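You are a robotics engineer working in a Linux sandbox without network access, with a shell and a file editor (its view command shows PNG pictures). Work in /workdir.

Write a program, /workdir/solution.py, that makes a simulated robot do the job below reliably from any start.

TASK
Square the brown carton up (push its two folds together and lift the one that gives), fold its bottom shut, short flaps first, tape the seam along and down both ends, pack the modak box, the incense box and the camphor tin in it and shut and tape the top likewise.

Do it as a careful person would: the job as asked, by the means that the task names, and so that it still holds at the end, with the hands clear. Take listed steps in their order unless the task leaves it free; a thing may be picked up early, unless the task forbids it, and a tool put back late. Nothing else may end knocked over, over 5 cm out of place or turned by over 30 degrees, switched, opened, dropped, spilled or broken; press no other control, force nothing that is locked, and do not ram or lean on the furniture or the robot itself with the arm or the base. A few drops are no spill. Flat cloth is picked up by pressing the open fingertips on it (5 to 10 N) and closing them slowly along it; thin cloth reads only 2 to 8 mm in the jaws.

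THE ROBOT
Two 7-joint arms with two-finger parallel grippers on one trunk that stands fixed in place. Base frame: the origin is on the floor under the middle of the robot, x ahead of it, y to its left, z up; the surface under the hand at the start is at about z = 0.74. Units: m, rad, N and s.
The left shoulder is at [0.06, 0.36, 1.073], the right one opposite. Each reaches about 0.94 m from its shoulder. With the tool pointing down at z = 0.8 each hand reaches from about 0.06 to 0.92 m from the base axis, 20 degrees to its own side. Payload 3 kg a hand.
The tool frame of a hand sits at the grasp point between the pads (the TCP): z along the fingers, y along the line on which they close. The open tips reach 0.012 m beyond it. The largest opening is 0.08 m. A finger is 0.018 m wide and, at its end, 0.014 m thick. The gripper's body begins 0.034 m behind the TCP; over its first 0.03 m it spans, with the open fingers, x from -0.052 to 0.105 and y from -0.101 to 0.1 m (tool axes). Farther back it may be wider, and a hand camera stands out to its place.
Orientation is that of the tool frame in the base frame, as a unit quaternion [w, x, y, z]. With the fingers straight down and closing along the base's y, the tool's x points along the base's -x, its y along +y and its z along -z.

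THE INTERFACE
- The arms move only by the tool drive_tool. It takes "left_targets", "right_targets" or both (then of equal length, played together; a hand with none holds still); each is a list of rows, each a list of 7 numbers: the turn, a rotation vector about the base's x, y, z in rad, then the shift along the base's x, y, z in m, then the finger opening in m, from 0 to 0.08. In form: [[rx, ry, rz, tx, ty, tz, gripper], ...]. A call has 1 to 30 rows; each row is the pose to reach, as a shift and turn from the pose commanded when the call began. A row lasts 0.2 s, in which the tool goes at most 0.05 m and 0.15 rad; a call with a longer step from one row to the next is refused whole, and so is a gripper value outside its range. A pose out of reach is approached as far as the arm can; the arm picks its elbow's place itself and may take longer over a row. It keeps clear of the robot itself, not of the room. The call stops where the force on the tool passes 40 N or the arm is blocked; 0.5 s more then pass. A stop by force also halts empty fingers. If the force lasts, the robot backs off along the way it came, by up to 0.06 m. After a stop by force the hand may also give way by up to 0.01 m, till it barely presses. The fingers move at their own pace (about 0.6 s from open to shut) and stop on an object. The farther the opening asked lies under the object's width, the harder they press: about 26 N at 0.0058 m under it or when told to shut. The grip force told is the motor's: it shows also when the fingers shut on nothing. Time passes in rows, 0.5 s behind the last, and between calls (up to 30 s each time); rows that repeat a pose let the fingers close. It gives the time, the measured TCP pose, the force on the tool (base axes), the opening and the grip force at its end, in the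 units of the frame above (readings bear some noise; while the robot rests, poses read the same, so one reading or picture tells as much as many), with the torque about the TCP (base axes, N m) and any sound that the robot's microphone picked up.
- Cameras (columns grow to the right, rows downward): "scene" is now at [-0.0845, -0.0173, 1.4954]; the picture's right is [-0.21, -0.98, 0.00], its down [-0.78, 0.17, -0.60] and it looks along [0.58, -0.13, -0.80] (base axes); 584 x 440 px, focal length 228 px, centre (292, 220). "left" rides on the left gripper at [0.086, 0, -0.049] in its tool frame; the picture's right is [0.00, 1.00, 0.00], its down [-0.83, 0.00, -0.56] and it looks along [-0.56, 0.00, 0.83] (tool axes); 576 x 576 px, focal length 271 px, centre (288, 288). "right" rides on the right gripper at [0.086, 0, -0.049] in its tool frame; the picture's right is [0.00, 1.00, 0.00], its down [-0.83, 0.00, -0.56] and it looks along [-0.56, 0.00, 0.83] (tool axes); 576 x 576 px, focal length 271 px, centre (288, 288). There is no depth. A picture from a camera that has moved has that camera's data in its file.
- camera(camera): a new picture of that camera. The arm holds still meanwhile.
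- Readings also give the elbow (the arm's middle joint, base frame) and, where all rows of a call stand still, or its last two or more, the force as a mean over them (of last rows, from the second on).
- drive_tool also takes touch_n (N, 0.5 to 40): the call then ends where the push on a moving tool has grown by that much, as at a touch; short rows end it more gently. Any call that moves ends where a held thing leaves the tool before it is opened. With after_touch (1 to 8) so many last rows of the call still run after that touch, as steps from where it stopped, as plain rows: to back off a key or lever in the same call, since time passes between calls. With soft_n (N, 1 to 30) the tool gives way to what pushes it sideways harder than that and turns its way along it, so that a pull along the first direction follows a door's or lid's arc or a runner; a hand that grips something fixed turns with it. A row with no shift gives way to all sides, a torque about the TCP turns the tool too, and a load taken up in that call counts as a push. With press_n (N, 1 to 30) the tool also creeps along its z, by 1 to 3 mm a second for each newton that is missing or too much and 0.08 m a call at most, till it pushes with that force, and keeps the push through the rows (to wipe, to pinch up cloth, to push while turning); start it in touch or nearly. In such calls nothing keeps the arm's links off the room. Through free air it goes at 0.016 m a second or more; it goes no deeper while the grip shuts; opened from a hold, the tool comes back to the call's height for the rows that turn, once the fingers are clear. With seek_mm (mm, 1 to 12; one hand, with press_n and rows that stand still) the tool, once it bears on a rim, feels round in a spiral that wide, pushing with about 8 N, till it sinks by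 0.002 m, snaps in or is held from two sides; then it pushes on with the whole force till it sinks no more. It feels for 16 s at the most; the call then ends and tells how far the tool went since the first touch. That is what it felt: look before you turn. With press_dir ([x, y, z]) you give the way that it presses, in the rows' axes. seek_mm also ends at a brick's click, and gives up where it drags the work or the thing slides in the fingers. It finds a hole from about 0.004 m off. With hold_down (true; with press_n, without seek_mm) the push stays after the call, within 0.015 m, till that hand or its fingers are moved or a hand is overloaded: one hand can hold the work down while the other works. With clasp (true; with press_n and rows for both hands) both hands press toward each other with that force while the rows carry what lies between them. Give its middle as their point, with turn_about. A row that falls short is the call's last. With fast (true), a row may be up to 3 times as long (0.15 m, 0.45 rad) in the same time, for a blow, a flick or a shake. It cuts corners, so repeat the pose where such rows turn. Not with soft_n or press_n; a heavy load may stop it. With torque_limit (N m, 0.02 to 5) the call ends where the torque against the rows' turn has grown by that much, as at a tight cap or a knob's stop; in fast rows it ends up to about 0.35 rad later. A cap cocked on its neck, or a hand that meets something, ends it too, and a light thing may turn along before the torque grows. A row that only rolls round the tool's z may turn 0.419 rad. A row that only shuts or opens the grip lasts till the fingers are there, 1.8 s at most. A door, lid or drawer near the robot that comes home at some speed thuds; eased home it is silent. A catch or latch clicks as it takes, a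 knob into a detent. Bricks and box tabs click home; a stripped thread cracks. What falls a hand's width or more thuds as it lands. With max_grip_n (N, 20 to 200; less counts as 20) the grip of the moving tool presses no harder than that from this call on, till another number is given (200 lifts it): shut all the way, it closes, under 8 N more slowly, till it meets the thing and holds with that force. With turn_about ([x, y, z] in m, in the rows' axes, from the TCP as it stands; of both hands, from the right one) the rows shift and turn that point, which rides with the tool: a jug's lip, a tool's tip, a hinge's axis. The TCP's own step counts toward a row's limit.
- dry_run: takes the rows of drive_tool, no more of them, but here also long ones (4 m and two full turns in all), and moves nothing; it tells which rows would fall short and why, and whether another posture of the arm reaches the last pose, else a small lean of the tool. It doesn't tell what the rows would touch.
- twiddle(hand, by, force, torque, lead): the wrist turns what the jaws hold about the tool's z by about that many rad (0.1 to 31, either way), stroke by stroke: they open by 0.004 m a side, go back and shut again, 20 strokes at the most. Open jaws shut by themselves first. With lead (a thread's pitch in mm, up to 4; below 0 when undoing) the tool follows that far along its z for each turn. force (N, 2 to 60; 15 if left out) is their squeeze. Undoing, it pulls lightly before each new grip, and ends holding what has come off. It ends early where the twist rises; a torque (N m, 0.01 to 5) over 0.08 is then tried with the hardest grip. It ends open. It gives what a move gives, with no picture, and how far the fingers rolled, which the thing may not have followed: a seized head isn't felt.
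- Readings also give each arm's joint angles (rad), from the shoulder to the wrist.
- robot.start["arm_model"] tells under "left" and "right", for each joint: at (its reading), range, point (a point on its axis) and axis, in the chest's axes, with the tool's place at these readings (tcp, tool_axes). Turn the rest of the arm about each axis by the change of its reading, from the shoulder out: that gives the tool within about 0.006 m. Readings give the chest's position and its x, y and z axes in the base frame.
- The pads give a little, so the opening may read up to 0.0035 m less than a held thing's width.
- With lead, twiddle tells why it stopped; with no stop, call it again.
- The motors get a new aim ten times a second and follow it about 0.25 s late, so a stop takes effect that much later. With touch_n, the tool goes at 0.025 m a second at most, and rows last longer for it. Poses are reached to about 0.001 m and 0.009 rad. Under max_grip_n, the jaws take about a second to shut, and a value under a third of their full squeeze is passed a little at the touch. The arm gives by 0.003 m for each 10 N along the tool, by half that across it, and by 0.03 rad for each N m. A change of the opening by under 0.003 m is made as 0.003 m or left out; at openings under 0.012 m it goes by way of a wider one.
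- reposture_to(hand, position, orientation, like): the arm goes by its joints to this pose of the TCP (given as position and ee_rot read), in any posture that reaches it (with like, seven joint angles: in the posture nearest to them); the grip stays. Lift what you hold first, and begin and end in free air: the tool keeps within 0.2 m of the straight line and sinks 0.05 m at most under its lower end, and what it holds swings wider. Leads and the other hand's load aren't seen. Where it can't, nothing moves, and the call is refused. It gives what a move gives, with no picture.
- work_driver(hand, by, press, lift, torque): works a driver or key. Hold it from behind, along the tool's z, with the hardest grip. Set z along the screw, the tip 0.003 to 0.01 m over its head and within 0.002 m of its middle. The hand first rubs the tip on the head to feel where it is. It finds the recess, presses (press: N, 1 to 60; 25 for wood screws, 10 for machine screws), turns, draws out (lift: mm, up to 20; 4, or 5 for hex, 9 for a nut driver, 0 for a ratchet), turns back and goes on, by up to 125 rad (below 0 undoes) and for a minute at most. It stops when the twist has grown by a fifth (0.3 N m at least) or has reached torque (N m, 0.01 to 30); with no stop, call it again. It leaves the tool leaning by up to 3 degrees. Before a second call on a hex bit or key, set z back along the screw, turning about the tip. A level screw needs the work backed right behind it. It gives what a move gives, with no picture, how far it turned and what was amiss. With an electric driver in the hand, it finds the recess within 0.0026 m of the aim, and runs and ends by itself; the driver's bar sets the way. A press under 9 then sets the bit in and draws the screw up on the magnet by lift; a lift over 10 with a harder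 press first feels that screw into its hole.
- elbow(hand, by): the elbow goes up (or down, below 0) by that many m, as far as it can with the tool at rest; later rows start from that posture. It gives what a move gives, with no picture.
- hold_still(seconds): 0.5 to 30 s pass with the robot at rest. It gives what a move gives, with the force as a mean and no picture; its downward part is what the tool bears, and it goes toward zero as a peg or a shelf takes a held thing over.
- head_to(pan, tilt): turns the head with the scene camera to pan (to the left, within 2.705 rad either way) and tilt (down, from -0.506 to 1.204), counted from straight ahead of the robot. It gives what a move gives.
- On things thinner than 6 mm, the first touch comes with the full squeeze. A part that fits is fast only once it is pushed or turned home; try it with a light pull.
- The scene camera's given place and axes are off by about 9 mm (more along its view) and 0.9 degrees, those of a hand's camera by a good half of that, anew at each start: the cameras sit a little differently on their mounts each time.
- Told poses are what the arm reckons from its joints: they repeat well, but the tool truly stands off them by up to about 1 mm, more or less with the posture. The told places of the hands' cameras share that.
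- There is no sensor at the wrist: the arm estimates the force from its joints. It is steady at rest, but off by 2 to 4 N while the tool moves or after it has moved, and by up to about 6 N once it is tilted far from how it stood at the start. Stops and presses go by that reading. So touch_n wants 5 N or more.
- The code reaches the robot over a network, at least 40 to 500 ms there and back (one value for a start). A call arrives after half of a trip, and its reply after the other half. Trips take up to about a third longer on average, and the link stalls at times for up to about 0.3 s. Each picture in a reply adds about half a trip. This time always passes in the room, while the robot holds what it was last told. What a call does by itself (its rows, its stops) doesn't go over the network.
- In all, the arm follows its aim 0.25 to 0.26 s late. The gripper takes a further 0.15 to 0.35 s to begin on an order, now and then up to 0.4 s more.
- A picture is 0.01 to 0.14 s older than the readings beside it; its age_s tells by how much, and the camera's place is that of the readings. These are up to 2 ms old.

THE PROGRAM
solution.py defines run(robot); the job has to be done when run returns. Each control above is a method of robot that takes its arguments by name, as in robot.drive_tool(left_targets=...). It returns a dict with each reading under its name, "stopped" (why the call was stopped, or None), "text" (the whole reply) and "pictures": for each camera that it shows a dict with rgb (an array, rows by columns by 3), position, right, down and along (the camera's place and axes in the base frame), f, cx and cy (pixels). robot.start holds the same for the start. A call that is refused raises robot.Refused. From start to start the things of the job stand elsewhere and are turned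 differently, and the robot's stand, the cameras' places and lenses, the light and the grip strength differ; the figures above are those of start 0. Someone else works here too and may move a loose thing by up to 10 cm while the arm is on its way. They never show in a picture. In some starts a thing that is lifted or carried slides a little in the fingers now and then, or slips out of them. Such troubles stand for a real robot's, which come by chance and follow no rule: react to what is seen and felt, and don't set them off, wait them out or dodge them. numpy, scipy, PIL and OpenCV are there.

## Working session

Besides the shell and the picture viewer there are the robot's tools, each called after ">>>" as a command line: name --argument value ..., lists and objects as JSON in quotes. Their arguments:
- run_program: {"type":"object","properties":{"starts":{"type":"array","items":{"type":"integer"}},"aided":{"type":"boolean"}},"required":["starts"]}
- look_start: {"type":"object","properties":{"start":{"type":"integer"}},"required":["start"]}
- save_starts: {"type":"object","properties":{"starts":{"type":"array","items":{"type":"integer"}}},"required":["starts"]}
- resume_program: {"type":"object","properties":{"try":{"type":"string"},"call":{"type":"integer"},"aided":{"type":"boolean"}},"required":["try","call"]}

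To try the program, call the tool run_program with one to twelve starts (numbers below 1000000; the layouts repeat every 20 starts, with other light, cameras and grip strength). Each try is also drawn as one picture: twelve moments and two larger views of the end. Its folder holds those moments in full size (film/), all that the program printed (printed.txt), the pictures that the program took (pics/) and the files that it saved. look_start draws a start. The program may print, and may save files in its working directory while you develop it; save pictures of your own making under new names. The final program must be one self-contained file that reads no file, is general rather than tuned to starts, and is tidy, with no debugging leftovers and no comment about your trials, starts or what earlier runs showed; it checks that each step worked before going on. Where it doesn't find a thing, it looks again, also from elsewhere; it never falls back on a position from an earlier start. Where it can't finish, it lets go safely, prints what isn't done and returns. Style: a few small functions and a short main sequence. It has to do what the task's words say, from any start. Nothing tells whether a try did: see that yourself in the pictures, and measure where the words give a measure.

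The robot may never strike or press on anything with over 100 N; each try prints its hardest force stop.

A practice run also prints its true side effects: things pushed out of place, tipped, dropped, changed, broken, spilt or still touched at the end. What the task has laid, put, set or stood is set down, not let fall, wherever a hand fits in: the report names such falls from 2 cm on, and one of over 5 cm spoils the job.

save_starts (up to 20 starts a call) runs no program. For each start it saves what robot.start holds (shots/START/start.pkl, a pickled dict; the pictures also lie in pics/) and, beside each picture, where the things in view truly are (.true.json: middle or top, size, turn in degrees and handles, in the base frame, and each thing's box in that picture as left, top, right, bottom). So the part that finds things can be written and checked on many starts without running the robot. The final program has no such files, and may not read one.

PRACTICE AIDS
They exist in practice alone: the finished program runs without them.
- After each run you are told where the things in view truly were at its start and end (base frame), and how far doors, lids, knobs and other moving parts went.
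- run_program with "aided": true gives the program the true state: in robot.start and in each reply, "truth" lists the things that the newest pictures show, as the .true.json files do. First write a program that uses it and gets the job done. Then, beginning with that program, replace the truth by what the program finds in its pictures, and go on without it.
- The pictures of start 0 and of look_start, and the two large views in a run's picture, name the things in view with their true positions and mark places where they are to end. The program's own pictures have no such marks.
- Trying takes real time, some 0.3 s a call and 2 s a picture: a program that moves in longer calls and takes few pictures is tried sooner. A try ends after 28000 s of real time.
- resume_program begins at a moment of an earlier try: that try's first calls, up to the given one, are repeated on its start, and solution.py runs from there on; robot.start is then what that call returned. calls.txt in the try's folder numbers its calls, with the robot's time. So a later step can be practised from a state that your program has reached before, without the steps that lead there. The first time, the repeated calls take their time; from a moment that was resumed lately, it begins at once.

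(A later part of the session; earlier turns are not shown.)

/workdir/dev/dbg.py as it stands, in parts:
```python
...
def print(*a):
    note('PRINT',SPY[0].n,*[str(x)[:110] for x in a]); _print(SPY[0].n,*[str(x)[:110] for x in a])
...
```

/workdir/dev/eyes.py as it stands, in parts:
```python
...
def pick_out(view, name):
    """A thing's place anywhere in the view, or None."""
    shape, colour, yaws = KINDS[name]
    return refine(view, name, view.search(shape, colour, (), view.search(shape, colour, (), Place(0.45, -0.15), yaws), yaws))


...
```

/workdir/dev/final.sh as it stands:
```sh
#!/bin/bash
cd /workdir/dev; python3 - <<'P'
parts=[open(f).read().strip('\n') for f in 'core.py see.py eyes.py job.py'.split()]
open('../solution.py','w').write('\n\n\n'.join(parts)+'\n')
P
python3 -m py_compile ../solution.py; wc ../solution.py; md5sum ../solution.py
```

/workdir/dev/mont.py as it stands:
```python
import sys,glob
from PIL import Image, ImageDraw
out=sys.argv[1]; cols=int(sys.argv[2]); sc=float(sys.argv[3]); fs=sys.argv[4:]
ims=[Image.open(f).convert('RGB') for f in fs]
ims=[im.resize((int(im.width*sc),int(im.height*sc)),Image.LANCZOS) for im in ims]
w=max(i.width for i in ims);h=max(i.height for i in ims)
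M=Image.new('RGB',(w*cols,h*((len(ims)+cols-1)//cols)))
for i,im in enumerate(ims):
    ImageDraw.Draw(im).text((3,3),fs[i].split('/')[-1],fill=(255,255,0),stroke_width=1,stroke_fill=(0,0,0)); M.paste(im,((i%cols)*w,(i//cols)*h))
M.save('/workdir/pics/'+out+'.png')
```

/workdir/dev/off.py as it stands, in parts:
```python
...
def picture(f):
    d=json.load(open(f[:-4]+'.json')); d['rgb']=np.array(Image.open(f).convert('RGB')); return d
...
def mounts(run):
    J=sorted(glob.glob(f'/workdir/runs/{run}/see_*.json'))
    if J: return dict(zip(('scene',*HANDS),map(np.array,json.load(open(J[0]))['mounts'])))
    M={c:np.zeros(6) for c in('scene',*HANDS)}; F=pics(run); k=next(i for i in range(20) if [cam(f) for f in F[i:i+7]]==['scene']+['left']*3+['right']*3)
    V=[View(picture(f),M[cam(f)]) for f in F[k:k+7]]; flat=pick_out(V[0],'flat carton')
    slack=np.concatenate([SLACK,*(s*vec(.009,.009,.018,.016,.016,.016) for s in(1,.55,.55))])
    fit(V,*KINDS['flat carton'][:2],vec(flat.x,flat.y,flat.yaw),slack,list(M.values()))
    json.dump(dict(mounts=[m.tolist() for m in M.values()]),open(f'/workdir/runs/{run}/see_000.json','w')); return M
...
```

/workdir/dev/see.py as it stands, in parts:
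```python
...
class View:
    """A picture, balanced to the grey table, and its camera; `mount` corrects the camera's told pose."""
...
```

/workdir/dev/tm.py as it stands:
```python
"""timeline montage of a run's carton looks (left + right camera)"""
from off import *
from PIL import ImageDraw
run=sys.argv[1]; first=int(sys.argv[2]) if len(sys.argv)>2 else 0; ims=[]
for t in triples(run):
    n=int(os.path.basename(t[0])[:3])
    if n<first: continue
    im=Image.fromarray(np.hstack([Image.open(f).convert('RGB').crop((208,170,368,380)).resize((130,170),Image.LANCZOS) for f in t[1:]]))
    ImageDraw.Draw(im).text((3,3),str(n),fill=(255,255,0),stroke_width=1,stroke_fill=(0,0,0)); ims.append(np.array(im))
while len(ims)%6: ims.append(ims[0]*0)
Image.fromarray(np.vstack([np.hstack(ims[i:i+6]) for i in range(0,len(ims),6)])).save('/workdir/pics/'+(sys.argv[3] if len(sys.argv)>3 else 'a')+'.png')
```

View /workdir/pics/a.png

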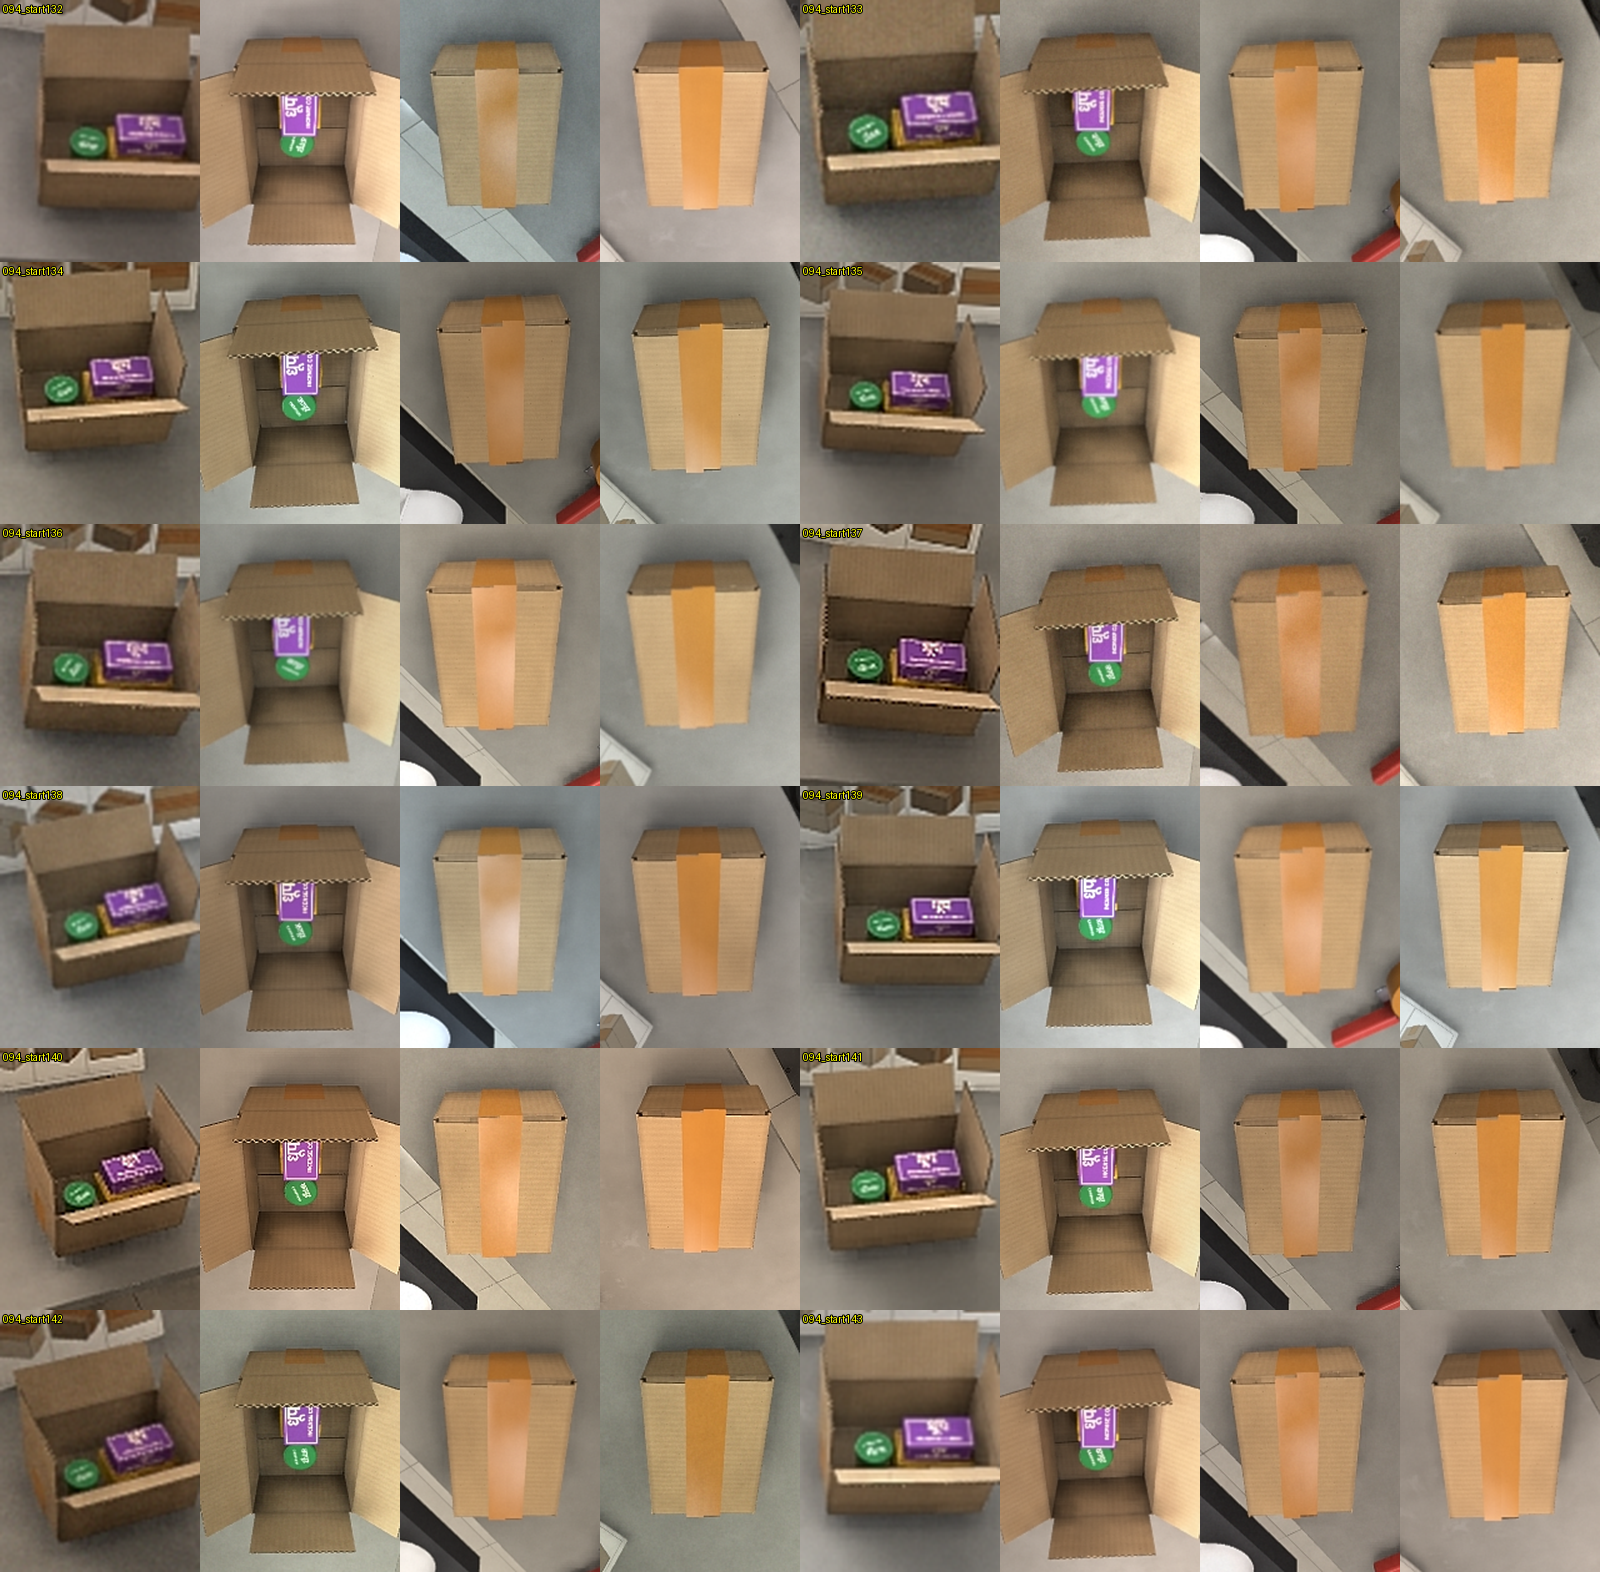

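View /workdir/pics/b.png

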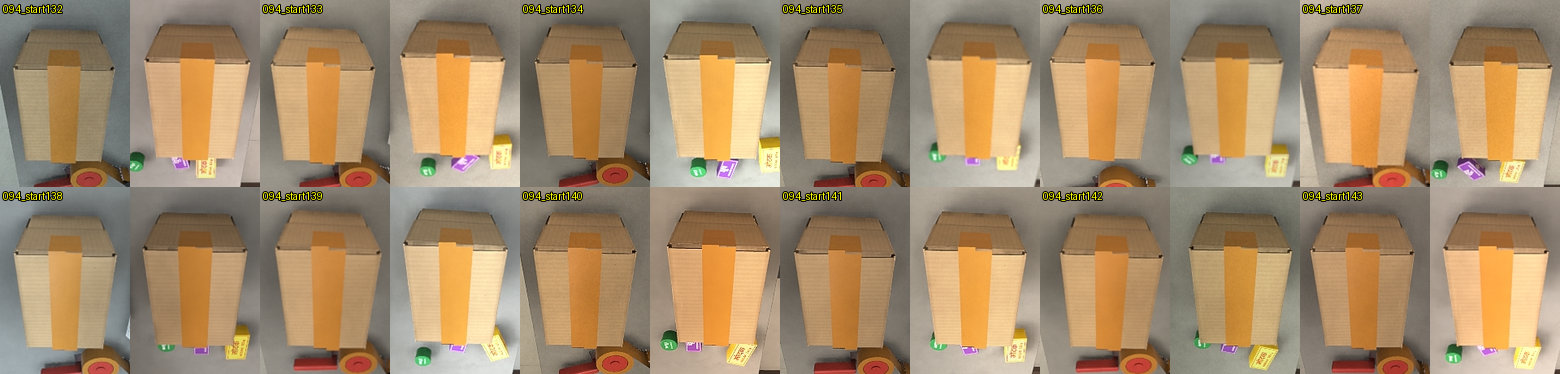

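```bash
cd /workdir/dev; R=../runs; python3 tm.py 094_start141 160 b; python3 mont.py a 5 0.5 $R/094_start133/pics/{298,301,320}_left.png $R/094_start136/pics/{181,425}_right.png; sed -n '197,203p' $R/094_start136/calls.txt
cat > ../solution.py <<'E'
def run(robot):
    print("\n".join(l[:170] for l in robot.start["text"].split("\n") if not l.startswith(("left_", "chest", "head"))))
    robot.camera(camera="scene")
E
```

```text
197 398.5 s drive_tool
198 399.7 s drive_tool
199 404.2 s reposture_to
200 408.1 s drive_tool
201 409.5 s drive_tool
202 410.9 s drive_tool
203 412.0 s reposture_to
```

View /workdir/pics/a.png

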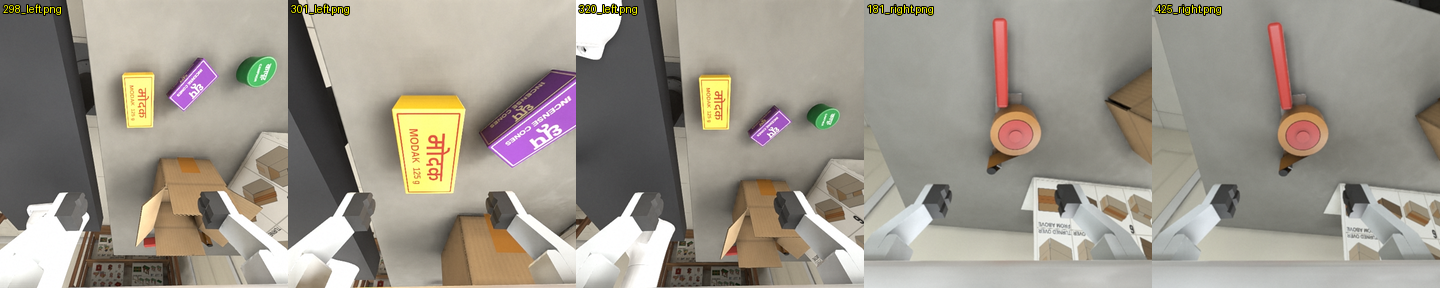

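View /workdir/pics/b.png

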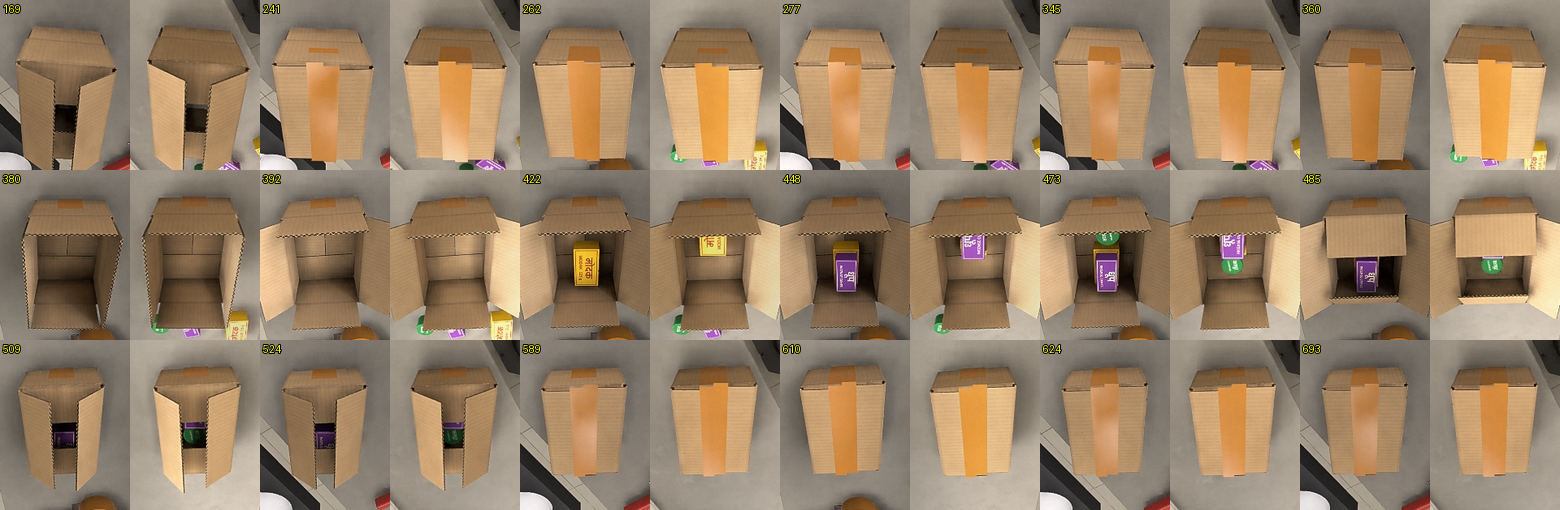

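>>> resume_program --try "094_start136" --call 200

```text
start 136: the program ran to its end; ended at 411 s after 1 calls; force stops 0; side effects: tape gun is still touched; picture: runs/095_start136/film.png
truly, at the start (base frame, m): brown carton middle [0.494, -0.102, 0.742], turned -102.0 degrees; modak box middle [0.334, 0.12, 0.76], turned -90.0 degrees; brown carton inside top [0.453, -0.093, 0.813], turned -102.0 degrees; incense box middle [0.507, 0.08, 0.755], turned -90.0 degrees; camphor tin middle [0.589, 0.097, 0.757], turned -51.0 degrees; brown carton back top flap middle [0.546, -0.256, 0.751], turned to 0.0 degrees (shut 90.0, open 0.0); brown carton back wall middle [0.464, -0.238, 0.751], turned to 178.0 degrees (shut 90.0, open 0.0); carton leaflet middle [0.774, -0.176, 0.873], turned -88.0 degrees; brown carton front top flap middle [0.576, -0.12, 0.742], turned to 0.0 degrees (shut 90.0, open 0.0); brown carton left top flap middle [0.579, -0.089, 0.748], turned to 0.0 degrees (shut 90.0, open 0.0); brown carton back bottom flap middle [0.382, -0.22, 0.751], turned to 0.0 degrees (shut 90.0, open 0.0); brown carton left wall middle [0.501, -0.072, 0.748], turned to 2.0 degrees (shut 90.0, open 0.0); red tape gun middle [0.481, -0.502, 0.769], turned 11.0 degrees; brown carton front bottom flap middle [0.413, -0.083, 0.742], turned to 0.0 degrees (shut 90.0, open 0.0); brown carton left bottom flap middle [0.423, -0.055, 0.748], turned to 0.0 degrees (shut 90.0, open 0.0)
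truly, at the end (base frame, m): brown carton middle [0.361, -0.133, 0.859], turned -125.0 degrees; modak box middle [0.334, 0.12, 0.76], turned -90.0 degrees; brown carton inside top [0.419, -0.175, 0.901], turned -125.0 degrees; incense box middle [0.507, 0.08, 0.755], turned -90.0 degrees; camphor tin middle [0.589, 0.097, 0.757], turned -51.0 degrees; red tape gun middle [0.518, -0.51, 0.782], turned 10.0 degrees; brown carton right top flap middle [0.359, -0.258, 0.779], turned to 0.9 degrees (shut 90.0, open 0.0); brown carton right wall middle [0.359, -0.259, 0.859], turned to 88.8 degrees (shut 90.0, open 0.0); brown carton right bottom flap middle [0.38, -0.23, 0.903], turned to 89.9 degrees (shut 90.0, open 0.0); brown carton back bottom flap middle [0.447, -0.198, 0.907], turned to 90.1 degrees (shut 90.0, open 0.0); brown carton left wall middle [0.478, -0.093, 0.859], turned to 88.8 degrees (shut 90.0, open 0.0); brown carton front bottom flap middle [0.39, -0.154, 0.907], turned to 90.3 degrees (shut 90.0, open 0.0); brown carton front top flap middle [0.361, -0.134, 0.775], turned to 0.9 degrees (shut 90.0, open 0.0); brown carton left top flap middle [0.478, -0.093, 0.779], turned to -1.2 degrees (shut 90.0, open 0.0)
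truly, parts that move: brown carton back top flap turns from 90 (shut) to 0 (open) degrees: 0 at the start, -1.6 to 2.1 on the way, 0.8 at the end; brown carton back wall turns from 90 (shut) to 0 (open) degrees: 178 at the start, 45 to 178 on the way, 91.2 at the end; brown carton front top flap turns from 90 (shut) to 0 (open) degrees: 0 at the start, -1.1 to 8.1 on the way, 0.9 at the end; brown carton left top flap turns from 90 (shut) to 0 (open) degrees: 0 at the start, -1.6 to 0 on the way, -1.2 at the end; brown carton back bottom flap turns from 90 (shut) to 0 (open) degrees: 0 at the start, -9.2 to 90.3 on the way, 90.1 at the end; brown carton left wall turns from 90 (shut) to 0 (open) degrees: 2 at the start, 2 to 135 on the way, 88.8 at the end; brown carton front bottom flap turns from 90 (shut) to 0 (open) degrees: 0 at the start, -1.6 to 90.3 on the way, 90.3 at the end; brown carton left bottom flap turns from 90 (shut) to 0 (open) degrees: 0 at the start, -8.4 to 105.4 on the way, 89.9 at the end
clock: 410.0
right_position: [0.4696, -0.5357, 0.7855]
right_ee_rot: [0.195, -0.085, 0.977, 0.017]
right_contact_force: [1.5, 1.2, -4.1]
right_ft_torque: [-0.24, 0.5, -0.24]
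right_gripper_width: 0.022
right_grasp_force: 30.7
right_joint angles: [-0.836, 0.438, 0.527, 2.416, 1.876, -0.009, -2.44]
right_elbow: [0.2239, -0.479, 1.3289]
right joints allow a turn about the tool's z of: [5.585, -1.222]
```

```bash
cd /workdir/dev; ./final.sh
```

```text
 1049  6240 50948 ../solution.py
6591308ea403c4a9aaf2905d7d68c098  ../solution.py
```

```bash
cd /workdir; cmp solution.py dev/sol_094.py.bak && echo "same as the version run on 132-143"; python3 -m py_compile solution.py && echo compiles; grep -nE 'open\(|truth|pickle|json|imwrite|sleep|TODO' solution.py; grep -n 'print(' solution.py; echo; grep -n '#' solution.py | sed 's/.*# /# /' | cut -c1-130
cd dev; python3 - <<'E'
from off import *
M=mounts('094_start133')
for n in (298,301,320):
    p=pick_out(View(picture(f'/workdir/runs/094_start133/pics/{n}_left.png'),M['left']),'modak box'); print(n,'%.3f %.3f %.0f'%(p.x,p.y,p.yaw))
E
```

```text
same as the version run on 132-143
compiles
908:                print(f"Mishap: {trouble}")
1047:            print(f"Stopped: {trouble}. Not done: {', '.join(list(steps)[done:])}.")
1049:    print("The carton is packed and taped.")

# the fingertips' end in the tool frame
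# fingertips this far over the table pass over everything
# The carton: half lengths of its walls, and heights over the table.
# the heading at which the right arm can run the whole seam
# Frames and motion
# Shapes, and their fit to pictures
# Per colour: its range of hues in degrees, and the saturation at which it counts in full.
# Looking
# a hand's camera and its clear line of sight
# how far a place and a heading may be off
# Per thing: its shape, its colour and the headings that are tried for it.
# which a long flap does only under tape
# at last a poor fit will do, as of a thing that fell on its side
# Handling the carton, the tape gun and the goods
# the hand in the gun's frame, whose x runs along the handle
# no good for taping, but within reach nearer to the robot
# from the grasp point, in the gun's frame
# where the stroke sets out from
# the arm's joints over the seam
# the shoulder is wound up; it unwinds with the arm stretched out
# Per thing: how deep it is gripped, and where along the carton it goes.
# a fall may leave it on its side
# The job
# the roller presses harder on the right end, so the bare end goes there
298 0.308 0.123 -85
301 0.308 0.122 -85
320 0.282 0.207 -86
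```

```bash
cd /workdir && md5sum solution.py dev/sol_094.py.bak && python3 -m py_compile solution.py && echo compiles && wc -l solution.py
```

```text
6591308ea403c4a9aaf2905d7d68c098  solution.py
6591308ea403c4a9aaf2905d7d68c098  dev/sol_094.py.bak
compiles
1049 solution.py
```

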